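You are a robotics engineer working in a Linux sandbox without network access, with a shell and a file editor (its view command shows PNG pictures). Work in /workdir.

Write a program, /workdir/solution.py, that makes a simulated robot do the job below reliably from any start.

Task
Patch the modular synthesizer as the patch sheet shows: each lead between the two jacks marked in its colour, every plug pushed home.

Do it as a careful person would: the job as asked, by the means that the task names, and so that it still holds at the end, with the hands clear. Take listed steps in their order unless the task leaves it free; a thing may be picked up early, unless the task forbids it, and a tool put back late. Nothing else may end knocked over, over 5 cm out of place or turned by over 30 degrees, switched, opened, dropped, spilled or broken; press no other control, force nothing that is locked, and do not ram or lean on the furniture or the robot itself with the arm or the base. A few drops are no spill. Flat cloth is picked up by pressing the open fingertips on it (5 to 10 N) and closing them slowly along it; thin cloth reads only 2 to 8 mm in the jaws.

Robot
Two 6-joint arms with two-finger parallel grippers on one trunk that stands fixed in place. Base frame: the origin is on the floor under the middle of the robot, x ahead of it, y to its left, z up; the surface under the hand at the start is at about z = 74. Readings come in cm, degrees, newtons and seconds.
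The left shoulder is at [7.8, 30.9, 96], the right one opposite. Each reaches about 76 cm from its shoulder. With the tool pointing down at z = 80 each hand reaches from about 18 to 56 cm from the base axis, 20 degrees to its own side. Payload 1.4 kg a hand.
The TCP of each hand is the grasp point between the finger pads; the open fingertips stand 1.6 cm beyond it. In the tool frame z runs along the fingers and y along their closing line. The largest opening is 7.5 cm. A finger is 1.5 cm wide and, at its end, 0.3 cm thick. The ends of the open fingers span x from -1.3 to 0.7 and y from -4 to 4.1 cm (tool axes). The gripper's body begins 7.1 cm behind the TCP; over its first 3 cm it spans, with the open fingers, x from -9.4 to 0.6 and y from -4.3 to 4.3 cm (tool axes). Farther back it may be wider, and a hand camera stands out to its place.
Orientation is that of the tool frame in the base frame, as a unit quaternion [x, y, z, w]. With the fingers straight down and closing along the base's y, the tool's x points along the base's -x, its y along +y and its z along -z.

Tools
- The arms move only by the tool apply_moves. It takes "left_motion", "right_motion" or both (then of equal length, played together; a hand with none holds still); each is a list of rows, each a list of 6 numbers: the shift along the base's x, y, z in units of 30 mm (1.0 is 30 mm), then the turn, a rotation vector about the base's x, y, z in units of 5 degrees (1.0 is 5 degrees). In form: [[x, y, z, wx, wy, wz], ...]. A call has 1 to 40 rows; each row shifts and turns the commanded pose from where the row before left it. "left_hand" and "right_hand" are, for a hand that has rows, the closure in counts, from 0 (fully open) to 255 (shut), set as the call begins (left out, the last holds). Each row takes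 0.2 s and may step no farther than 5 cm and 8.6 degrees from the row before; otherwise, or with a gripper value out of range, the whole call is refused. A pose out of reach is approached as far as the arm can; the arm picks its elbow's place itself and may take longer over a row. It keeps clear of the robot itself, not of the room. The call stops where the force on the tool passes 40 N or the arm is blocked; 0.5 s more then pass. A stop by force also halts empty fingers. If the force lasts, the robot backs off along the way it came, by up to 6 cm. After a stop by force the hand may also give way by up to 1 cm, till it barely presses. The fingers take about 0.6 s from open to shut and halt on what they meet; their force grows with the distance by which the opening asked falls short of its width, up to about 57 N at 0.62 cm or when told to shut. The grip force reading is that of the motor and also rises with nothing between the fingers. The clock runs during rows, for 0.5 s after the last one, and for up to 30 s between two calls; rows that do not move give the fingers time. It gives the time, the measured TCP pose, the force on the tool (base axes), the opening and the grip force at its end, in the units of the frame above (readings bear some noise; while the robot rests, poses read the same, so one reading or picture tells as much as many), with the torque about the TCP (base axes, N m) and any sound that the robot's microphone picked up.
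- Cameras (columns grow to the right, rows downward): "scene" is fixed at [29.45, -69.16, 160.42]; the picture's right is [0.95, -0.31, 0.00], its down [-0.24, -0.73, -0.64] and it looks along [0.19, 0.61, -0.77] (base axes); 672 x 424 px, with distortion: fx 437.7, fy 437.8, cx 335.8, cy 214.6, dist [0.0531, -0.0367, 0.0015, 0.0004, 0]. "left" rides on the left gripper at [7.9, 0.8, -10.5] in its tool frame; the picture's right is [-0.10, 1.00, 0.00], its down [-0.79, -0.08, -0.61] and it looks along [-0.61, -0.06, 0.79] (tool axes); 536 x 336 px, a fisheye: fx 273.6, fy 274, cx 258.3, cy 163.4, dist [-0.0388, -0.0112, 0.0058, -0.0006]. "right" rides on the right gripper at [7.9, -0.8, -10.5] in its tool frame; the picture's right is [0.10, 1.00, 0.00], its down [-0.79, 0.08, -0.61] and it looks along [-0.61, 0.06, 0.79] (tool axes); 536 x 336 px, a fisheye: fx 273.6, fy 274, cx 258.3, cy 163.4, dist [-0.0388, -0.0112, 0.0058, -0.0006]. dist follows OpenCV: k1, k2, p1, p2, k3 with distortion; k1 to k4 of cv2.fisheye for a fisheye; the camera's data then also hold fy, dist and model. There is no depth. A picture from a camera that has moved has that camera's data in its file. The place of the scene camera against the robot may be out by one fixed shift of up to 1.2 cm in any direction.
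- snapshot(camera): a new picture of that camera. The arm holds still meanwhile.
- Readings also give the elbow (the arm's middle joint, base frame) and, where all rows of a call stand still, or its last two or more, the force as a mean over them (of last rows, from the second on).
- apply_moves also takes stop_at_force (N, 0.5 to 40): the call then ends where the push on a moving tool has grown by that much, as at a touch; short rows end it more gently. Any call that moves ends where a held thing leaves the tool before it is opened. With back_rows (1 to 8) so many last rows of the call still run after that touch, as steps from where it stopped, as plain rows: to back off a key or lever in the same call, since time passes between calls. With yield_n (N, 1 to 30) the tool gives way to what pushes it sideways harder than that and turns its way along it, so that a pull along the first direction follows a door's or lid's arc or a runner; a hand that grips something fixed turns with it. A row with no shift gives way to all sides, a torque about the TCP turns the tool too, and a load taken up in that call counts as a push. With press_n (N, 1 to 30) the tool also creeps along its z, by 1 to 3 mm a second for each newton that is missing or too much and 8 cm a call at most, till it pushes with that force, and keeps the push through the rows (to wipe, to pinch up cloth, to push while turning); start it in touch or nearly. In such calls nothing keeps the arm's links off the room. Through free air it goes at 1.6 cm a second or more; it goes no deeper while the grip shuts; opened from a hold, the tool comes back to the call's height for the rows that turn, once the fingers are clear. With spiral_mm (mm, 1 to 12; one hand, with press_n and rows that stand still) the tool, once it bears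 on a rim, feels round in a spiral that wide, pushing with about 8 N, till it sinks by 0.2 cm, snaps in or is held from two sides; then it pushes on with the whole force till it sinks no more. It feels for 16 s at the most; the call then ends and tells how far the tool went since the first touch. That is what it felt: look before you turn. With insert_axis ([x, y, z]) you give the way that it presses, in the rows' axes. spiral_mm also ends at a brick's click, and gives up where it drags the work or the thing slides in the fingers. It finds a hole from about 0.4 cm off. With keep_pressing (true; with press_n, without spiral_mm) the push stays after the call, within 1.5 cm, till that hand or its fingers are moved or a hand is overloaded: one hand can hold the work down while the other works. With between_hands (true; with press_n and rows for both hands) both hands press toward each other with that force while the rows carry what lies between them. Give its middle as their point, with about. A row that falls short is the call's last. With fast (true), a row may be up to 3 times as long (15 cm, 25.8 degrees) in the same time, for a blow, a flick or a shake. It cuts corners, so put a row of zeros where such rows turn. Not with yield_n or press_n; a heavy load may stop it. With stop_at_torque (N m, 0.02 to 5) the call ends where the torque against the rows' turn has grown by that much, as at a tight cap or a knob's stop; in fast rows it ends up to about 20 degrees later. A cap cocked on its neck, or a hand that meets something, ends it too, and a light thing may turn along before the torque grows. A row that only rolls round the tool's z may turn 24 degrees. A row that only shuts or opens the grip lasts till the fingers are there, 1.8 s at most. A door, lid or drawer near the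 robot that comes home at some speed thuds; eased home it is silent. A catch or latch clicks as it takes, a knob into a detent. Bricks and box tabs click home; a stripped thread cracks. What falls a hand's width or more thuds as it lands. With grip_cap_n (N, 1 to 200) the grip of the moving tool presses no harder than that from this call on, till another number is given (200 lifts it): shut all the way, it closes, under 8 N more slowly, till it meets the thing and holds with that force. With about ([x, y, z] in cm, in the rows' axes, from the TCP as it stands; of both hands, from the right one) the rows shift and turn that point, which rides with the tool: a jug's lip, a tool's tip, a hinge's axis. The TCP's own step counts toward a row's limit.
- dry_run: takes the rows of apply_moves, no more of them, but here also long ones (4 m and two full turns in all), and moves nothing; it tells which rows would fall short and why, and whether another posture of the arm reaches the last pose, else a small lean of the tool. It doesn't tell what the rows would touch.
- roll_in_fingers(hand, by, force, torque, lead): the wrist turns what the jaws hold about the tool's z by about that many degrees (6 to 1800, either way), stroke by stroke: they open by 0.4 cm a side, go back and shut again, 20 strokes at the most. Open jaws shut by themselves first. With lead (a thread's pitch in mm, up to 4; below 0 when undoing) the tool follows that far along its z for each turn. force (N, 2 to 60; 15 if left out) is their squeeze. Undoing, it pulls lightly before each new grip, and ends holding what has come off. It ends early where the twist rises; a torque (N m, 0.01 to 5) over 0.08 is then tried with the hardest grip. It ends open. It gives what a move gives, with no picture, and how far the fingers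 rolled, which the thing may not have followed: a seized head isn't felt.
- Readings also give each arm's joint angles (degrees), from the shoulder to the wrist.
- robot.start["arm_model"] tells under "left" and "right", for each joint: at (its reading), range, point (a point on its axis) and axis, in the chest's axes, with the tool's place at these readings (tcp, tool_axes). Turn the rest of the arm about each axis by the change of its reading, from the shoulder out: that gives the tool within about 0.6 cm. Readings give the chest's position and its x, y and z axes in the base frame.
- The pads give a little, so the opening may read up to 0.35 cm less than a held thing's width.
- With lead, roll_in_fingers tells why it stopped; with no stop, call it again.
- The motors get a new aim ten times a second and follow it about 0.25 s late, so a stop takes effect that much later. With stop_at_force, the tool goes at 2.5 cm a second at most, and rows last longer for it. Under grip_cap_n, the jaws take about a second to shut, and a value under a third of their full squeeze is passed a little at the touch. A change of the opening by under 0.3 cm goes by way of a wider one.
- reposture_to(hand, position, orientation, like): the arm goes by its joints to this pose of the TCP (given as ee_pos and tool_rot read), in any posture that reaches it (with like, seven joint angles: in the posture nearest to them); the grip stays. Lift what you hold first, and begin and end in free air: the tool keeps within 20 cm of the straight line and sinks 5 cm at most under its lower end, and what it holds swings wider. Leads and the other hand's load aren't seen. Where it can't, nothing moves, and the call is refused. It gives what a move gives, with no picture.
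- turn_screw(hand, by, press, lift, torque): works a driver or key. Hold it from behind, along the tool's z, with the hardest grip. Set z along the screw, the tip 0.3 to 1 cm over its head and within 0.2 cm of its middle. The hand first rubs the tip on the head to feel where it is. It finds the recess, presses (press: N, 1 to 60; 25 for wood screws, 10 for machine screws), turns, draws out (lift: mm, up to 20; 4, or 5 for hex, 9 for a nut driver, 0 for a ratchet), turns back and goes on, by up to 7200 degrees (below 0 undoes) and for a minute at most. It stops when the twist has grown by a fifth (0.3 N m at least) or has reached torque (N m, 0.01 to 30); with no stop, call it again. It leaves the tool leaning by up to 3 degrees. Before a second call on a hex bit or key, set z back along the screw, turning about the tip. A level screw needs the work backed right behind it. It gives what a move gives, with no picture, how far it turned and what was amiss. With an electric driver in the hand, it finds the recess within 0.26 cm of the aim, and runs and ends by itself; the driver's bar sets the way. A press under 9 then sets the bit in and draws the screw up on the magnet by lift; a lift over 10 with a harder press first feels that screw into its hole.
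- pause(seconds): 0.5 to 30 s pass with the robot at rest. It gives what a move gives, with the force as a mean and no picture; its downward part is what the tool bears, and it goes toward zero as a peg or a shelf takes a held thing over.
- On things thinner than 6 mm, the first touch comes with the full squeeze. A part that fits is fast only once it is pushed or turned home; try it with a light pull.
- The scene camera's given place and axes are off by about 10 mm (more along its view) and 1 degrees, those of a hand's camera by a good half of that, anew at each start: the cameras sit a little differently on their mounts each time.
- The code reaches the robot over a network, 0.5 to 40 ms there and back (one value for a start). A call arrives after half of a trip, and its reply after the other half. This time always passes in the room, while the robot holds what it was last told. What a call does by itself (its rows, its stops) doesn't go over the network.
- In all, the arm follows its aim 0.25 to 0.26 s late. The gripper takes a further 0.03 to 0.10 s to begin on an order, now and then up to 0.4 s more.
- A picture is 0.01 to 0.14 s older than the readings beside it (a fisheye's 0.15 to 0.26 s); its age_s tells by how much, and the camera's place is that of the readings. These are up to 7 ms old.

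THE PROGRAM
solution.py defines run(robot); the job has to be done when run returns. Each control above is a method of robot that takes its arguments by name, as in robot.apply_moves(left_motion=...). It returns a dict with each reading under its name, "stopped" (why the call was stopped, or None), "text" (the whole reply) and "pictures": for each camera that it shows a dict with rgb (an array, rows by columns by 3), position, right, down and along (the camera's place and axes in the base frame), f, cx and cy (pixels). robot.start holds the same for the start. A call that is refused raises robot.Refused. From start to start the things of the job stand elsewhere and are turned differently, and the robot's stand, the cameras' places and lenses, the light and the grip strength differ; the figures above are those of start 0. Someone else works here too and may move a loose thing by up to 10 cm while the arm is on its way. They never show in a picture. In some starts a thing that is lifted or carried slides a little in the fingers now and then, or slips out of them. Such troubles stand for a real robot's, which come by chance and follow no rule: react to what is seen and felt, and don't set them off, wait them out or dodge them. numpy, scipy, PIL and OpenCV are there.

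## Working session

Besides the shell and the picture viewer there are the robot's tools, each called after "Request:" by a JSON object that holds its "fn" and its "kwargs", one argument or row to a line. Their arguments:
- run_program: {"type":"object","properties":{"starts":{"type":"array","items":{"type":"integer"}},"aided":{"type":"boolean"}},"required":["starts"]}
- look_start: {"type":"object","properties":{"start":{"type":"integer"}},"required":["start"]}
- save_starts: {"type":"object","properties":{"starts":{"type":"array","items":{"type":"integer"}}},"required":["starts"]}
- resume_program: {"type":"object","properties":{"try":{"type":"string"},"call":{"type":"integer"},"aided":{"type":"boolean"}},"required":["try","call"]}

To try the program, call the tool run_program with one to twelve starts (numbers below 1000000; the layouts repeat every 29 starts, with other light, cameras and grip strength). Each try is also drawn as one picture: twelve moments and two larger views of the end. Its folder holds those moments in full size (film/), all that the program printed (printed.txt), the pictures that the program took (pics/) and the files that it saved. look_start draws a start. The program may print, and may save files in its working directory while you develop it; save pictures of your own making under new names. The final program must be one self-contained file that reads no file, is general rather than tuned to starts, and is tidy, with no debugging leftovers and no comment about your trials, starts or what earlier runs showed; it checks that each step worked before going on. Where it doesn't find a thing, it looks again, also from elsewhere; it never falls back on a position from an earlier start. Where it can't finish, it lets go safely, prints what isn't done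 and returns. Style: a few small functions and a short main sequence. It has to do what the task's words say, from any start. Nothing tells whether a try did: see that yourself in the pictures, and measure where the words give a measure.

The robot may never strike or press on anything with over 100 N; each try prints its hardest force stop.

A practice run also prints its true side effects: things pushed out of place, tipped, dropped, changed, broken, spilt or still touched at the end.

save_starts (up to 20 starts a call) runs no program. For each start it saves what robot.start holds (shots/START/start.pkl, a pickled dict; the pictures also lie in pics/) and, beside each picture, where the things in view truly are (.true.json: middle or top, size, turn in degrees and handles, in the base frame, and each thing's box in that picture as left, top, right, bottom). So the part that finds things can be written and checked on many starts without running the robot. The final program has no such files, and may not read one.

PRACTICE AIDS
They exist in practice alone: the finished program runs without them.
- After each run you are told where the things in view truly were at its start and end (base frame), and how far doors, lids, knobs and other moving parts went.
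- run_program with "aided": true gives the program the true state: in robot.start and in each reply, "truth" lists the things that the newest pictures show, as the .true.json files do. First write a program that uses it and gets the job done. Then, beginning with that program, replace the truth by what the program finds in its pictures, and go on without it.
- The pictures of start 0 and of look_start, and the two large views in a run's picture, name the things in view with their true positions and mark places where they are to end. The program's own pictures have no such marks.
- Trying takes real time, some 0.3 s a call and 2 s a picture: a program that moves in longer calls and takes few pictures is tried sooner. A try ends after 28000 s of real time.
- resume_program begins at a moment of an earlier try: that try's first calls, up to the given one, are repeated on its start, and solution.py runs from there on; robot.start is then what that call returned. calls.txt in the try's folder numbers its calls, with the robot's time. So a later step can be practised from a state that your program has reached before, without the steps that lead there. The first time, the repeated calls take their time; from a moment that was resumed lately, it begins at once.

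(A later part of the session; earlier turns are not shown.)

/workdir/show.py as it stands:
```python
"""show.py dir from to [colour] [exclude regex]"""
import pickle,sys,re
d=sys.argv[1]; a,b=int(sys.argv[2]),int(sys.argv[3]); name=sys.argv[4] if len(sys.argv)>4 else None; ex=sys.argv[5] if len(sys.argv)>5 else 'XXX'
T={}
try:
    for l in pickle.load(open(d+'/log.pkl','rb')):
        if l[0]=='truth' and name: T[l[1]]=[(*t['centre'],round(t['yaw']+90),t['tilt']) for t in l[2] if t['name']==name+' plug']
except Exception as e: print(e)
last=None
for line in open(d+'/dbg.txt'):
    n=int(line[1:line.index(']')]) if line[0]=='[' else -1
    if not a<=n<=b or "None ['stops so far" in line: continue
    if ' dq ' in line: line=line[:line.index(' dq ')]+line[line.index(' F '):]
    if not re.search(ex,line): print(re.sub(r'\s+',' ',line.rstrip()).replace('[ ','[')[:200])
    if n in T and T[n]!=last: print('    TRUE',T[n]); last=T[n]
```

```bash
cd /workdir && python3 show.py runs/017_start0 220 250 red "marks|spot|errors|move" | cut -c1-130; echo; python3 show.py runs/017_start3 72 104 purple "marks|spot|errors|move|trim" | cut -c1-130
```

```text
    TRUE [(51.1, 36.1, 75.6, 0, 90), (51.1, 31.9, 75.6, 0, 90)]
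[220] plug 0.87 [47.85 31.73 75.8 ] [-0.02 1.95 0. ] 0.78
    TRUE [(43.1, 31.6, 75.7, 46, 82), (40.6, 16.7, 90.6, 5, 35)]
[224] held 0.90 True 1.25 [0.97 0. 0.93] [50.95 0. ] tip [-5.68 -0.15 0.19]
[224] try (0, 0) 0
    TRUE [(43.1, 31.6, 75.6, 37, 90), (43.8, 16.3, 86.1, 5, 37)]
[226] held 0.90 True 1.25 [0.96 0. 0.93] [50.87 0.03] tip [-0.17 -0.3 0.27]
[226] trim [-0.3 0.27] [2.25 1.19]
[227] trim [-0.18 0.42] [3.41 1.15]
    TRUE [(43.1, 31.6, 75.6, 37, 90), (43.9, 16.4, 86.0, 5, 37)]
[228] trim [-0.03 0.27] [4.07 1.15]
    TRUE [(43.1, 31.6, 75.6, 37, 90), (43.8, 16.5, 86.1, 5, 37)]
[229] trim [0.13 -0.17] [3.55 -0.16]
    TRUE [(43.1, 31.6, 75.6, 37, 90), (43.3, 16.7, 86.1, 5, 36)]
[230] trim [-0.18 0.51] [1.95 -0.3 ]
    TRUE [(43.1, 31.6, 75.6, 37, 90), (44.0, 16.5, 86.0, 5, 37)]
    TRUE [(43.1, 31.6, 75.6, 37, 90), (44.0, 16.5, 86.0, 5, 36)]
[233] held 0.95 True 1.25 [0.93 0.01 0.93] [50.83 0.07] tip [0.07 -0.15 0.47]
    TRUE [(43.1, 31.6, 75.6, 37, 90), (43.3, 16.6, 86.1, 5, 36)]
[234] try (0, 0) 0
    TRUE [(43.1, 31.6, 75.6, 37, 90), (43.6, 16.5, 86.2, 5, 37)]
[236] held 0.95 True 1.25 [0.96 0. 0.93] [50.83 0.08] tip [-0.3 -0.07 0.27]
[236] trim [-0.07 0.27] [3.96 1.08]
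[237] trim [-0.1 0.18] [3.87 0.05]
    TRUE [(43.1, 31.6, 75.6, 37, 90), (43.5, 16.6, 86.2, 5, 36)]
[238] trim [-0.05 0.08] [4.09 0.05]
    TRUE [(43.1, 31.6, 75.6, 37, 90), (43.4, 16.6, 86.2, 5, 36)]
[239] trim [-0. -0.03] [4.01 0.05]
    TRUE [(43.1, 31.6, 75.6, 37, 90), (43.2, 16.7, 86.3, 5, 36)]
    TRUE [(43.1, 31.6, 75.6, 37, 90), (44.1, 16.4, 86.1, 6, 36)]
[241] held 0.90 True 1.25 [0.96 0. 0.92] [49.82 0.18] tip [0.05 -0.2 0.7 ]
    TRUE [(43.1, 31.6, 75.6, 37, 90), (43.4, 16.6, 86.2, 6, 36)]
[242] try (0, 0.25) 0
    TRUE [(43.1, 31.6, 75.6, 37, 90), (44.1, 16.6, 86.3, 6, 36)]
[244] held 0.86 True 1.25 [0.98 0. 0.93] [50.68 -0.11] tip [-0.16 -0.09 0.68]
[244] trim [-0.09 0.43] [3.81 1.2 ]
[245] trim [0.05 0.03] [3.55 -0.18]
    TRUE [(43.1, 31.6, 75.6, 37, 90), (43.7, 16.7, 86.3, 5, 35)]
    TRUE [(43.1, 31.6, 75.6, 37, 90), (44.2, 16.6, 86.2, 6, 34)]
[247] held 0.95 True 1.25 [0.99 0. 0.93] [50.59 -0.05] tip [0.01 -0.08 0.64]
    TRUE [(43.1, 31.6, 75.6, 37, 90), (43.4, 16.7, 86.1, 6, 34)]
[248] try (0, -0.25) 0
    TRUE [(43.1, 31.6, 75.6, 37, 90), (43.1, 16.8, 85.4, 6, 35)]
[250] held 0.95 True 1.25 [0.97 0. 0.93] [50.73 0.12] tip [0.02 0.31 -0.66]
[250] trim [0.31 -0.41] [2.04 1.74]

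    TRUE [(44.9, -16.1, 75.6, 10, 90), (45.6, -20.2, 75.6, 10, 90)]
[73] plug 0.87 [43.95 -21.24 75.32] [0.01 -2.8 0. ] 10.42
    TRUE [(44.9, -16.1, 75.6, 10, 90), (45.7, -20.2, 75.6, 10, 90)]
    TRUE [(44.2, -13.6, 75.7, 153, 87), (29.0, 10.9, 87.7, -3, 34)]
[77] held 0.96 True 1.27 [0.54 -0.01 0.96] [48.27 -0.42] tip [-6.12 -0.47 -0.74]
[77] try (0, 0) 2
    TRUE [(43.9, -14.2, 75.7, 135, 86), (32.0, 11.5, 83.7, -2, 37)]
[79] held 0.94 True 1.27 [0.56 -0. 0.96] [47.39 -0.53] tip [-1.11 0.07 -0.42]
    TRUE [(43.9, -14.2, 75.7, 131, 86), (32.3, 11.4, 83.6, -2, 38)]
    TRUE [(43.9, -14.2, 75.7, 127, 86), (32.6, 11.6, 83.6, -2, 38)]
    TRUE [(43.8, -14.2, 75.7, 119, 85), (32.7, 11.6, 82.9, -2, 35)]
[83] held 0.93 True 1.27 [0.57 0. 0.94] [47.74 -0.65] tip [-0.02 0.1 -0.5 ]
    TRUE [(43.8, -14.2, 75.7, 115, 86), (32.0, 10.7, 82.9, -2, 34)]
[84] try (0, 0) 2
    TRUE [(43.8, -14.2, 75.7, 112, 85), (32.2, 11.0, 82.6, -3, 35)]
    TRUE [(43.8, -14.2, 75.7, 113, 85), (32.2, 11.0, 82.6, -3, 35)]
[86] held 0.75 True 1.27 [0.55 -0.01 0.96] [47.83 0.47] tip [-0.08 -0.6 -0.89]
    TRUE [(43.8, -14.3, 75.7, 111, 85), (32.4, 11.0, 82.6, -3, 36)]
    TRUE [(43.8, -14.3, 75.7, 109, 85), (32.3, 11.0, 82.6, -2, 37)]
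    TRUE [(43.8, -14.3, 75.7, 107, 85), (32.6, 11.5, 82.8, -2, 38)]
    TRUE [(43.8, -14.3, 75.7, 107, 85), (32.9, 11.7, 83.0, -2, 37)]
[92] held 0.93 True 1.27 [0.64 0.02 0.92] [48.23 -0.65] tip [-0.09 0.22 -0.23]
    TRUE [(43.8, -14.3, 75.7, 108, 85), (32.0, 10.9, 83.3, -2, 36)]
[93] try (0, 0.25) 2
    TRUE [(43.8, -14.2, 75.7, 115, 85), (32.5, 11.4, 83.8, -2, 37)]
[95] held 0.80 True 1.27 [0.6 0. 0.94] [48.36 -0.4 ] tip [-0.95 0.01 0. ]
    TRUE [(43.8, -14.2, 75.7, 116, 85), (32.7, 11.2, 83.7, -2, 37)]
    TRUE [(43.8, -14.2, 75.7, 115, 85), (33.0, 11.6, 83.1, -2, 35)]
[98] held 0.88 True 1.27 [0.56 -0. 0.95] [47.97 -0.46] tip [0.01 0.22 -0.19]
    TRUE [(43.8, -14.2, 75.7, 115, 85), (32.2, 11.1, 83.2, -2, 34)]
[99] try (0, -0.25) 2
    TRUE [(43.8, -14.2, 75.7, 111, 85), (32.2, 11.1, 82.7, -3, 36)]
    TRUE [(43.8, -14.2, 75.7, 111, 85), (32.3, 11.1, 82.7, -3, 36)]
[101] held 0.86 True 1.27 [0.52 -0.01 0.96] [47.41 -0.37] tip [-0.14 -0.5 -0.77]
    TRUE [(43.8, -14.3, 75.7, 109, 85), (32.4, 11.2, 82.7, -3, 37)]
    TRUE [(43.8, -14.2, 75.7, 109, 85), (32.4, 11.2, 82.7, -3, 37)]
    TRUE [(43.8, -14.2, 75.7, 110, 85), (32.4, 11.3, 82.7, -3, 37)]
```

```bash
cd /workdir; ls; wc -l src/*.py
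```

```text
__pycache__
a1.py
a10.py
a11.py
a2.py
a3.py
a4.py
a5.py
a6.py
a7.py
a8.py
a9.py
build.py
core.py
core016.py
dev.py
lib.py
pics
runs
shots
show.py
solution.py
src
src_016
start0
t1.py
t10.py
t11.py
t12.py
t13.py
t14.py
t15.py
t16.py
t17.py
t18.py
t19.py
t2.py
t20.py
t21.py
t22.py
t3.py
t4.py
t5.py
t6.py
t7.py
t8.py
t9.py
tmp
tools.py
x1.py
x2.py
x3.py
  114 src/1_geometry.py
  205 src/2_vision.py
   89 src/3_plugs.py
  146 src/4_arm.py
  106 src/5_bench.py
  194 src/6_job.py
   54 src/dbg.py
  908 total
```

```bash
cd /workdir; cat src/1_geometry.py src/4_arm.py
```

```text
"""Patch a modular synthesizer as its patch sheet shows. Lengths are in cm, angles in degrees.

Poses are 4 x 4 frames. A board (the panel or the sheet) has x along its rows of jacks, y up its
slope and z out of its face. A plug has its origin in the middle of the barrel's rear face, x toward
the tip and z toward the hand.
"""
from itertools import product

import cv2
import numpy as np
from numpy.linalg import inv, norm
from scipy.ndimage import map_coordinates
from scipy.spatial.transform import Rotation

# The instrument
JACKS = np.array([((column - 5.5) * 2.9, y, 0) for y, columns in
                  ((0, (0, 2, 3, 4, 6, 7, 10, 11)), (4.6, (0, 1, 2, 5, 6, 8, 9, 11))) for column in columns])
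KNOBS = np.array([((module - 2.5) * 5.8, 11.9, 0) for module in range(6)])
SCREWS = np.array([(x + side, y, 0) for x in KNOBS[:, 0] for side in (-2, 2) for y in (-2, 16.8)])
PANEL_SLOPE, PANEL_HEIGHT, CASE_HALF_WIDTH = 35, 80.0, 18.8
SHEET_SLOPE, SHEET_HEIGHT, SHEET_SCALE = 60, 83.5, np.array([1.12, 0.97, 1])
TABLE, MAT = 74.0, 74.9

# The leads: a plug's radius, and how far its boot, coloured barrel and tip reach along it
RADIUS, BOOT, BARREL, TIP = 0.7, -1.2, 3.05, 6.6
HUES = {"red": (3, 11), "orange": (24, 10), "yellow": (52, 15),
        "green": (122, 32), "blue": (221, 22), "purple": (288, 28)}

# The arms: which readings are real joints, by how much friction makes each trail its aim, and N m per radian
JOINTS = [0, 1, 3, 4, 5, 6]
DRAG = np.array([0.3, 1.15, 0.85, 0.65, 0.55, 0.6])
STIFFNESS = np.array([80, 80, 80, 15, 12, 10])


class Trouble(Exception):
    """A step did not work."""


# ---------------------------------------------------------------- frames

def frame(rotation, origin=(0, 0, 0)):
    pose = np.eye(4)
    pose[:3, :3], pose[:3, 3] = rotation, origin
    return pose


def shift(x, y, z):
    return frame(np.eye(3), (x, y, z))


def turn(x, y, z):
    """The frame turned by a rotation vector."""
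    return frame(cv2.Rodrigues(np.radians([x, y, z]))[0])


def rotation_vector(pose):
    return Rotation.from_matrix(pose[:3, :3]).as_rotvec(degrees=True)


def apply(pose, points):
    return np.asarray(points, float) @ pose[:3, :3].T + pose[:3, 3]


def tool_at(point, pitch, yaw=0):
    """The tool at a point, its fingers leaning forward from straight down by the pitch."""
    return shift(*point) @ turn(0, 0, yaw) @ turn(0, 180 - pitch, 0)


def board_at(point, slope, yaw):
    return shift(*point) @ turn(0, 0, yaw - 90) @ turn(slope, 0, 0)


def heading(direction):
    return np.degrees(np.arctan2(direction[1], direction[0]))


def ramp(value, start, end):
    return np.clip((value - start) / (end - start), 0, 1)


def nudge(change):
    """The frame for three shifts and three turns."""
    return shift(*change[:3]) @ turn(*change[3:])


def difference(pose, expected):
    """The three shifts and three turns that lead from an expected pose to a pose."""
    between = inv(expected) @ pose
    return np.r_[between[:3, 3], rotation_vector(between)]


def spread(*deviations):
    """The covariance of quantities with these standard deviations."""
    return np.diag(np.square(deviations))


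def linearise(function, at):
    value = function(at)
    return value, np.transpose([(function(at + step) - value) * 1000 for step in np.eye(len(at)) / 1000])


def adjust(pose, misfit, expected, doubt):
    """Make a pose's misfit least, heedless of outliers, given where it is expected and with what covariance.

    Gives the pose and its covariance.
    """
    for _ in range(5):
        miss, slope = linearise(lambda change: misfit(pose @ nudge(change)), np.zeros(6))
        weighted = slope.T / (1 + miss ** 2)
        covariance = inv(weighted @ slope + inv(doubt))
        pose = pose @ nudge(-covariance @ (weighted @ miss + inv(doubt) @ difference(pose, expected)))
    return pose, covariance




# ---------------------------------------------------------------- the arms

class Arm:
    """One arm, steered by its joints so that their friction can be allowed for.

    Its errors are an offset of each joint's reading and a shift of its base. The sight of the panel tells them.
    """

    def __init__(self, robot, side):
        self.robot, self.side, start = robot, side, robot.start
        model, chest = start["arm_model"][side], frame(np.transpose(start["chest axes"]), start["chest position"])
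        self.zero, self.limits, points, axes = (np.array(model[key], float)[JOINTS] for key in ("at", "range", "point", "axis"))
        self.points, self.axes = apply(chest, points), axes / norm(axes, axis=1, keepdims=True) @ chest[:3, :3].T
        self.home = chest @ frame(Rotation.from_matrix(np.transpose(model["tool_axes"])).as_matrix(), model["tcp"])
        self.outward = 1 if side == "left" else -1
        self.errors, self.doubt = np.zeros(9), spread(2, 1.5, 1.5, 2.5, 3.5, 2.5, 1.5, 1.5, 0.6)
        self.read(start)
        self.aim, self.drag, self.bias = self.joints, DRAG, np.zeros(6)
        self.pictures = [start["pictures"][side]]
        axes = Rotation.from_matrix(np.transpose([self.pictures[0][key] for key in ("right", "down", "along")]))
        self.mount = inv(self.pose) @ frame(axes.as_matrix(), self.pictures[0]["position"])

    @property
    def pose(self):
        return self.chain(self.joints, self.errors)[0]

    def read(self, reply):
        self.joints, self.width = np.array(reply[self.side + "_joint angles"], float)[JOINTS], reply[self.side + "_width"]
        self.force = np.array(reply[self.side + "_wrist_force"])  #DBG

    def chain(self, joints, errors=np.zeros(9)):
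        """The tool's pose, and the joints' axes and a point on each, at these readings."""
        link, axes, points = shift(*errors[6:]), [], []
        for axis, point, angle in zip(self.axes, self.points, np.radians(joints + errors[:6] - self.zero)):
            axes.append(link[:3, :3] @ axis)
            points.append(apply(link, point))
            rotation = cv2.Rodrigues(axis * angle)[0]
            link = link @ frame(rotation, point - rotation @ point)
        return link @ self.home, np.array(axes), np.array(points)

    def correct(self, pose, doubt):
        """Learn the errors from where the tool is seen to be (a Kalman filter). False if that is not credible."""
        errors, prior = self.errors, self.doubt + spread(*[0.12] * 6, 0.02, 0.02, 0.02)
        for _ in range(3):
            miss, slope = linearise(lambda errors: difference(self.chain(self.joints, errors)[0], pose), errors)
            miss = miss + slope @ (self.errors - errors)
            trust = inv(slope @ prior @ slope.T + doubt + spread(0.1, 0.1, 0.1, 0.3, 0.3, 0.3))
            errors = self.errors - prior @ slope.T @ trust @ miss
        dbg("  errors", self.side, errors, "miss", miss, "chi", miss @ trust @ miss)  #DBG
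        if miss @ trust @ miss > 60:
            return False
        self.errors, self.doubt = errors, prior - prior @ slope.T @ trust @ slope @ prior
        return True

    def solve(self, pose, margin=1.5):
        """The joint readings that reach a pose, or None."""
        joints = np.array([heading(pose[:3, 3] - self.points[0]) * self.axes[0, 2], 30, 70, 40, 90, 0])
        for _ in range(30):
            tool, axes, points = self.chain(joints, self.errors)
            miss = np.r_[pose[:3, 3] - tool[:3, 3], 20 * np.radians(rotation_vector(pose @ inv(tool)))]
            if norm(miss) < 0.003:
                return joints
            jacobian = np.c_[np.cross(axes, tool[:3, 3] - points), 20 * axes].T
            step = np.degrees(np.linalg.solve(jacobian.T @ jacobian + np.eye(6), jacobian.T @ miss))
            joints = self.within(joints + step * min(1, 25 / np.abs(step).max()), margin)
        return None

    def within(self, joints, margin=0.5):
        return np.clip(joints, self.limits[:, 0] + margin, self.limits[:, 1] - margin)

    def reaches(self, *poses):
        return all(self.solve(pose, margin=5) is not None for pose in poses)

    def rows(self, start, end, pace):
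        """Rows that turn the joints evenly from one aim to another, by at most the pace (cm) each."""
        count = 1
        while True:
            poses = [self.chain(joints)[0] for joints in np.linspace(start, end, count + 1)]
            rows = np.array([np.r_[(after - before)[:3, 3] / 3, rotation_vector(after @ inv(before)) / 5]
                             for before, after in zip(poses, poses[1:])])
            excess = max(norm(rows[:, :3], axis=1).max(), norm(rows[:, 3:], axis=1).max()) * 3 / pace
            if excess <= 1:
                return rows.tolist()
            count = int(np.ceil(count * excess))

    def send(self, rows, aim, opening=None):
        """Play rows that end at an aim, and let the arm come to rest. Gives the text of the reply."""
        hand = {} if opening is None else {self.side + "_hand": int(np.clip(round(255 - opening * 34.2), 0, 255))}
        rows = rows + [[0] * 6] * 2
        for first in range(0, len(rows), 40):
            reply = self.robot.apply_moves(**{self.side + "_motion": rows[first:first + 40]}, **hand)
            self.read(reply)
            if reply["stopped"] or "out of reach" in reply["text"]:
                self.aim = self.joints
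                raise Trouble(f"the {self.side} arm stopped short")
        self.aim = aim
        return reply["text"]

    def aim_at(self, joints, pace=1.5):
        return self.send(self.rows(self.aim, self.within(joints), pace), self.within(joints))

    def move(self, *poses, pace=3.5, opening=None, free=True):
        """Go through the poses, aiming each joint beyond its goal by as much as it will trail. Free moves teach how much."""
        rows, aim, goal = [], self.aim, self.joints
        for pose in poses:
            start, goal = goal, self.solve(pose)
            if goal is None:
                raise Trouble(f"the {self.side} arm cannot reach {pose[:3, 3].round()}")
            way = np.sign(goal - start) * (np.abs(goal - start) > 0.06)
            lag = np.where(way == 0, aim - start, self.bias + way * self.drag)
            if len(poses) == 1:
                rows, aim = self.rows(aim, self.within(start + lag), 4.5), self.within(start + lag)
            rows, aim = rows + self.rows(aim, self.within(goal + lag), pace), self.within(goal + lag)
        self.send(rows, aim, opening)
        surprise = np.clip(goal - self.joints, -0.5, 0.5) * (np.abs(goal - start) > 0.3) * free / max(pace - 1.5, 1)
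        self.bias, self.drag = self.bias + 0.2 * surprise, self.drag + 0.1 * way * surprise
        dbg("  move", self.side, len(rows), self.pose[:3, 3], "err", (self.pose - poses[-1])[:3, 3], rotation_vector(self.pose @ inv(poses[-1])), "dq", goal - start, "qerr", self.joints - goal, "F", self.force, "w", self.width, step=(self.side, pace, goal - start, aim - self.joints, self.joints - goal, free))  #DBG

    def trim(self, point, line):
        """Bring a point of the tool onto the x axis of a frame by two wrist joints, which do not stick as the others do."""
        for _ in range(5):
            tool, axes, points = self.chain(self.joints, self.errors)
            miss = apply(inv(line) @ tool, point)[1:]
            dbg("  trim", miss, (self.aim - self.joints)[3:5])  #DBG
            if norm(miss) < 0.08:
                return
            step = np.zeros(6)
            step[3:5] = -np.degrees(np.linalg.solve((np.cross(axes, apply(tool, point) - points)[3:5] @ line[:3, 1:3]).T, miss))
            slack = np.maximum(0.6 * self.drag - np.sign(step) * (self.aim - self.joints - self.bias), 0)
            self.aim_at(self.aim + (np.abs(step) > 0.1) * (np.clip(step, -3, 3) + np.sign(step) * slack))

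    def press(self, joints, point, force):
        """Aim as far beyond these joint readings as makes a force at a point. Gives the text of the reply."""
        _, axes, points = self.chain(joints, self.errors)
        return self.aim_at(joints + np.degrees(np.cross(axes, (point - points) / 100) @ force / STIFFNESS))

    def grip(self, opening):
        self.send([[0] * 6] * 2, self.aim, opening)

    def holds_plug(self):
        return 1.0 < self.width < 1.6

    def snapshot(self):
        return self.robot.snapshot(camera=self.side)["pictures"][self.side]
```

```bash
cd /workdir; cat src/5_bench.py src/6_job.py
```

```text
# ---------------------------------------------------------------- the bench

def hand_points(opening):
    """Points on the hull of the hand and its camera (tool axes)."""
    corners = [(0.7, 1.6), (-0.4, 1.6), (-1.8, 0), (-4, -2.2), (-6, -3.7), (-9.4, -4.5), (-9.4, -18), (0.7, -18), (0.7, -7), (0.7, 1.6)]
    x, z = np.vstack([np.linspace(start, end, 8) for start, end in zip(corners, corners[1:])]).T
    y = np.where(z < -4.4, 4.3, opening / 2 + np.interp(z, [-4, -2, 0, 1.6], [1.97, 1.1, 0.52, 0.3]))
    camera = list(product((7, 10), (-2, 2), (-12.5, -10)))
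    return np.vstack([np.c_[x, side * y, z] for side in (-1, -0.5, 0, 0.5, 1)] + [camera])


class Bench:
    """The two arms and the synthesizer between them. Only one arm is over the table's middle at a time."""

    def __init__(self, robot):
        self.left, self.right = self.arms = Arm(robot, "left"), Arm(robot, "right")
        self.busy, self.panel, self.level = self.right, None, None
        self.plugged = {}

    def park(self, arm):
        arm.move(tool_at((25, 52 * arm.outward, 100), 5, 25 * arm.outward), pace=4.5)

    def take(self, arm):
        if arm is not self.busy:
            self.park(self.busy)
        self.busy = arm
        return arm

    def set_panel(self, seen, tcp):
        """Fix where the panel stands, from how it looks from a hand whose place is read better than its tilt."""
        level = seen @ inv(board_at((0, 0, 0), PANEL_SLOPE, 0))
        turned = turn(0, 0, heading(level[:, 0]))
        x, y, _ = tcp - apply(turned @ inv(level), tcp)
        self.level = shift(x, y, 0) @ turned
        self.panel = self.level @ board_at((0, 0, PANEL_HEIGHT), PANEL_SLOPE, 0)
        dbg("panel", self.panel[:3, 3], heading(self.level[:, 0]), panel=self.panel)  #DBG

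    def locate(self, arm, view, search):
        """Correct an arm and its view by the panel. The view's panel is where that then seems to be, or None."""
        count, seen, doubt = (0, None, None) if self.panel is None else PANEL.fit(view, self.panel, 3 if search else 1.5)
        if search and count < 18:
            count, seen, doubt = PANEL.search(view)
        dbg("  marks", count)  #DBG
        view.panel = None
        if count < (18 if search else 10):
            return view
        if self.panel is None:
            self.set_panel(seen, arm.pose[:3, 3])
        hand = inv(seen) @ arm.pose
        _, slope = linearise(lambda change: difference(inv(nudge(change)) @ hand, hand), np.zeros(6))
        if not arm.correct(self.panel @ hand, slope @ doubt @ slope.T):
            if not search or count < 24:
                return view
            self.set_panel(seen, arm.pose[:3, 3])
        view.pose, view.panel = arm.pose @ arm.mount, arm.pose @ inv(hand)
        return view

    def look(self, arm, search=False):
        return self.locate(arm, View(arm.snapshot(), arm.pose @ arm.mount), search)

    def look_at(self, ahead, aside):
        """Look down at a place on the table, given from the middle of the panel's lower row, with a hand that can."""
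        for pitch, arm in product((10, 15, 20, 25, 30), (self.busy, *self.arms)):
            pose = tool_at(apply(self.level, (ahead - 23 * np.tan(np.radians(pitch + 18)), aside, 99)), pitch)
            if arm.reaches(pose):
                self.take(arm).move(pose, opening=7.5)
                return self.look(arm, search=True)
        return None

    def clearance(self, tool, opening, plugs=True):
        """How far the hand is from the synthesizer's case, its knobs and (if asked) the plugs in its panel."""
        points = apply(tool, hand_points(opening))
        (x, y, z), ahead = apply(inv(self.panel), points).T, apply(inv(self.level), points)[:, 0]
        boxes = [(np.abs(x) - CASE_HALF_WIDTH, z - 0.3, -3 - ahead, ahead - 18), (np.abs(x) - 16, z - 1.6, -z, np.abs(y - 11.9) - 1.3),
                 (np.abs(x) - 17, z - 5, -z, np.abs(y - 2.3) - 3.3)]
        return np.max(boxes[:2 + plugs], axis=1).min()


def survey(bench, arm):
    """Find the camera's true place on a hand, and the panel from there."""
    middle = 12 if bench.panel is None else bench.panel[1, 3]
    for x, aside, pitch in ((28, 0, 10), (22, 14, 5), (33, 4, 15), (20, 6, 5), (30, 26, 10), (26, 36, 10)):
        y = arm.outward * (max(arm.outward * middle, -2) + aside)
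        bench.take(arm).move(tool_at((x, y, 99), pitch), opening=7.5)
        arm.pictures.append(arm.snapshot())
        mount = fit_mount(arm.pictures, arm.mount)
        if mount is not None:
            arm.mount = mount
            if bench.locate(arm, View(arm.pictures[-1], arm.pose @ mount), search=True).panel is not None:
                return
    raise Trouble(f"the {arm.side} hand does not find the panel")


def read_patch(bench):
    """Read the sheet that stands behind the synthesizer."""
    arm = bench.take(bench.left)
    for ahead, aside, pitch in ((7, 3, 48), (5, 10, 52), (10, 14, 55), (8, -6, 55), (3, 20, 42), (12, 6, 42)):
        pose = tool_at(apply(bench.level, (ahead, aside, 107)), pitch)
        if arm.reaches(pose):
            arm.move(pose)
            patch = read_sheet(View(arm.snapshot(), arm.pose @ arm.mount))
            if patch:
                return patch
    raise Trouble("the patch sheet cannot be read")


# ---------------------------------------------------------------- the job

def grasp_pose(pitch, along=-0.15, below=0.8):
    """The tool on a plug, with the fingertips so far below its axis."""
    return tool_at((along, 0, 1.6 * np.cos(np.radians(pitch)) + 0.7 * np.sin(np.radians(pitch)) - below), pitch)


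PICK_PITCH, PICK_OPENING, LOOSE = 48, 3.2, 2.4
CARRY_GRASP, PUSH_GRASP = grasp_pose(PICK_PITCH, below=0.55), grasp_pose(66, 0.1, 0.7)


def approach(roll):
    """The poses by which the hand comes down on a lying plug (plug axes)."""
    grasp = grasp_pose(PICK_PITCH, below=0.8 - abs(roll) / 60)
    return [turn(roll, 0, 0) @ pose for pose in (tool_at((-6, 0, 10), 30), tool_at((-2, 0, 5.5), 40), shift(0, 0, 1.8) @ grasp, grasp)]


def lying(plug):
    return shift(*plug[:3, 3]) @ turn(0, 0, heading(plug[:, 0]))


def socket(panel, jack, roll):
    """The frame at the mouth of a jack, its x pointing in."""
    return panel @ shift(*JACKS[jack]) @ turn(0, 0, 90) @ turn(0, 90, 0) @ turn(roll, 0, 0)


def seated(mouth, depth, lean=0):
    """The pose of a plug whose tip is so deep in a jack."""
    return mouth @ shift(depth, 0, 0) @ turn(0, -lean, 0) @ shift(-TIP, 0, 0)


def find_plug(bench, colour, side, missed):
    """Look for a loose plug of a colour, first on the side (1 left, -1 right) where it should be. Inner ones go first."""
    faint = []
    for ahead, aside in ((4, 30 * side), (-4, 18 * side), (-6, 0), (12, 42 * side), (-4, -18 * side), (6, -31 * side)):
        view = bench.look_at(ahead, aside)
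        spots = [] if view is None else [(score, plug) for score, plug in spot_plugs(view, colour, bench.panel)
                                         if sum(norm((plug - place)[:3, 3]) < 2.5 for place in missed) < 2]
        dbg("lookout", colour, bench.busy.side, len(spots), v=view)  #DBG
        clear = [plug for score, plug in spots if score > 0.85]
        if clear:
            return min(clear, key=lambda plug: abs(apply(inv(bench.level), plug[:3, 3])[1]))
        faint += spots
    if not faint:
        raise Trouble(f"no loose {colour} plug is to be seen")
    return max(faint, key=lambda spot: spot[0])[1]


def plan(bench, plug, jacks):
    """The arm, jack, and rolls about the plug's axis at the pick and at the jack, that suit a plug best; or None."""
    options = []
    for arm in bench.arms:
        picks = (roll for roll in sorted(range(-20, 21, 5), key=abs)
                 if min(bench.clearance(plug @ pose, PICK_OPENING) for pose in approach(roll)) > 0.3
                 and arm.reaches(*(plug @ pose for pose in approach(roll)[::3])))
        pick_roll = next(picks, None)
        if pick_roll is None:
            continue
        for rank, jack in enumerate(sorted(jacks, key=lambda jack: norm(apply(bench.panel, JACKS[jack]) - plug[:3, 3]))):
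            rolls = (roll for roll in range(0, -61 * arm.outward, -5 * arm.outward)
                     if arm.reaches(*(seated(socket(bench.panel, jack, roll), depth) @ grasp for depth, grasp in (
                         (1, grasp_pose(PICK_PITCH - 2)), (-10, grasp_pose(PICK_PITCH - 2)), (3, PUSH_GRASP)))))
            roll = next(rolls, None)
            if roll is not None:
                options.append((abs(roll) + 2 * abs(pick_roll) + 60 * rank + 4 * (arm is not bench.busy), arm, jack, pick_roll, roll))
    dbg("plan", [(cost, arm.side, int(jack), a, b) for cost, arm, jack, a, b in options])  #DBG
    return min(options, key=lambda option: option[0])[1:] if options else None


def pick(bench, arm, colour, plug, poses):
    """Come down on a plug by sight, through two poses to look from and two more, and grasp it."""
    arm.move(shift(0, 0, 9) @ plug @ poses[0], plug @ poses[0], opening=PICK_OPENING)
    doubt = spread(1.5, 1.5, 0.6, 0.5, 3, 8)
    for reach, onward in ((2, poses[1:2]), (1, poses[2:])):
        view = bench.look(arm)
        share, plug, doubt = fit_plug(view, colour, plug, doubt + spread(0.15, 0.15, 0.15, 0.3, 0.5, 0.5), reach)
        dbg("plug", share, plug[:3, 3], difference(plug, lying(plug))[3:], heading(plug[:, 0]), v=view, plug=plug, tool=arm.pose, colour=colour)  #DBG
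        if share < 0.55:
            raise Trouble(f"the {colour} plug is not where it was")
        arm.move(*(lying(plug) @ pose for pose in onward), pace=2, free=len(onward) == 1)
    arm.grip(0)
    if not arm.holds_plug():
        raise Trouble(f"the fingers missed the {colour} plug")


def watch_plug(bench, arm, colour, jack, roll, held):
    """See how the plug sits in the hand and where the jack's mouth is; what is hidden is taken to be as it was."""
    if not arm.holds_plug():
        raise Trouble(f"the {colour} plug has slipped out")
    view = bench.look(arm)
    share, plug, _ = fit_plug(view, colour, arm.pose @ inv(CARRY_GRASP), spread(0.5, 0.05, 0.3, 0.5, 8, 0.7), 0.6, range(-16, 17, 4),
                              lambda points: behind_fingers(view, points, arm.pose, arm.width))
    held, mouth = inv(arm.pose) @ plug if share > 0.6 else held, socket(bench.panel if view.panel is None else view.panel, jack, roll)
    grasp = inv(plug) @ arm.pose  #DBG
    dbg("held", share, view.panel is not None, arm.width, grasp[:3, 3], np.degrees(np.arcsin(grasp[0, [2, 1]])), "tip", apply(inv(mouth) @ arm.pose @ held, (TIP, 0, 0)), v=view, tool=arm.pose, plug=plug, colour=colour, width=arm.width)  #DBG
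    return held, mouth


def insert(bench, arm, colour, jack, roll):
    """Carry the plug over and guide its tip into the jack as far as it goes lightly. Gives its pose there."""
    held, mouth, lifted = inv(CARRY_GRASP), socket(bench.panel, jack, roll), shift(0, 0, 5) @ arm.pose
    arm.move(lifted, shift(-5, 0, 95 - lifted[2, 3]) @ lifted @ turn(0, 10, 0),
             *(seated(mouth, depth) @ CARRY_GRASP for depth in (-10, -5.5)), pace=2.5)
    held, mouth = watch_plug(bench, arm, colour, jack, roll, held)
    for probe in ((0, 0), (0, 0), (0, 0.25), (0, -0.25), (0.25, 0), (-0.25, 0), (0, 0.5), (0, -0.5)):
        lean = next((lean for lean in range(0, 12, 2) if bench.clearance(seated(mouth, 1.4, lean) @ inv(held), LOOSE, False) > 0.3), 12)
        dbg("try", probe, lean)  #DBG
        arm.move(seated(mouth @ shift(0, *probe), -0.9, lean) @ inv(held), pace=1.5)
        held, mouth = watch_plug(bench, arm, colour, jack, roll, held)
        arm.trim(apply(held, (TIP, 0, 0)), mouth @ shift(0, *probe))
        for aim in (1.8, 2.5):
            depth = apply(inv(mouth) @ arm.pose @ held, (TIP, 0, 0))[0]
            arm.move(shift(*(aim - depth) * mouth[:3, 0]) @ arm.pose, pace=0.8, free=False)
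            held, mouth = watch_plug(bench, arm, colour, jack, roll, held)
            depth, *off = apply(inv(mouth) @ arm.pose @ held, (TIP, 0, 0))
            if depth < aim - 0.35:
                break
        if depth > 0.55 and norm(np.subtract(off, probe)) < 0.35:
            return seated(mouth, np.clip(depth, 1.1, 2))
        arm.move(shift(*-1.5 * mouth[:3, 0]) @ arm.pose, pace=1.5, free=False)
    raise Trouble(f"the {colour} plug does not find its jack")


def push_home(bench, arm, colour, jack, plug):
    """Take the plug more from behind, so that the hand clears the knobs, and push until it snaps in."""
    arm.aim_at(arm.joints)
    arm.grip(LOOSE)
    arm.move(plug @ PUSH_GRASP, pace=1.5)
    view = bench.look(arm)  #DBG
    dbg("regrip", difference(arm.pose @ inv(PUSH_GRASP), plug), v=view, tool=arm.pose, plug=plug, colour=colour)  #DBG
    arm.grip(0)
    if not arm.holds_plug():
        raise Trouble(f"the {colour} plug did not stay in its jack")
    joints, snapped = arm.joints, False
    for force in (24, 36, 44, 50, 56):
        snapped = "snap" in arm.press(joints, apply(bench.panel, JACKS[jack]), -force * bench.panel[:3, 2])
        dbg("push", force, snapped, difference(arm.pose @ inv(PUSH_GRASP), plug), arm.force, arm.width)  #DBG
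        if snapped:
            break
    arm.aim_at(arm.joints, pace=3)
    arm.grip(LOOSE)
    away = arm.pose @ inv(PUSH_GRASP)
    arm.move(away @ shift(-2, 0, 2) @ PUSH_GRASP, away @ shift(-13, 0, 4) @ PUSH_GRASP, pace=2.5)
    if not snapped:
        raise Trouble(f"the {colour} plug did not snap in")


def patch_lead(bench, colour, jacks, side):
    missed = []
    for _ in range(5):
        empty = [jack for jack in jacks if jack not in bench.plugged]
        if not empty:
            return
        try:
            plug = find_plug(bench, colour, side, missed)
            missed.append(plug)
            choice = plan(bench, plug, empty)
            if choice is None:
                dbg("TROUBLE no plan")  #DBG
                return
            arm, jack, pick_roll, roll = choice
            pick(bench, bench.take(arm), colour, plug, approach(pick_roll))
            push_home(bench, arm, colour, jack, insert(bench, arm, colour, jack, roll))
            bench.plugged[jack] = colour
            dbg("HOME", colour, jack)  #DBG
        except Trouble as trouble:
            print(trouble)
            dbg("TROUBLE", trouble)  #DBG
            arm = bench.busy
            arm.grip(LOOSE)
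            arm.move(shift(-4, 0, max(98 - arm.pose[2, 3], 0)) @ arm.pose)
            if "seen" in str(trouble):
                return


def run(robot):
    bench = Bench(robot)
    survey(bench, bench.left)
    patch = read_patch(bench)
    dbg("patch", patch)  #DBG
    survey(bench, bench.right)
    places = {}
    for side in (-1, 1):
        view = bench.look_at(4, 30 * side)
        for colour in patch:
            for score, plug in spot_plugs(view, colour, bench.panel)[:1]:
                places[colour] = apply(inv(bench.level), plug[:3, 3])[1]
    dbg("places", places)  #DBG
    for colour in sorted(patch, key=lambda colour: (JACKS[patch[colour], 1].min(), abs(places.get(colour, 99)))):
        patch_lead(bench, colour, patch[colour], 1 if places.get(colour, 1) > 0 else -1)
    bench.park(bench.busy)
    print(len(bench.plugged), "plugs are home")
```

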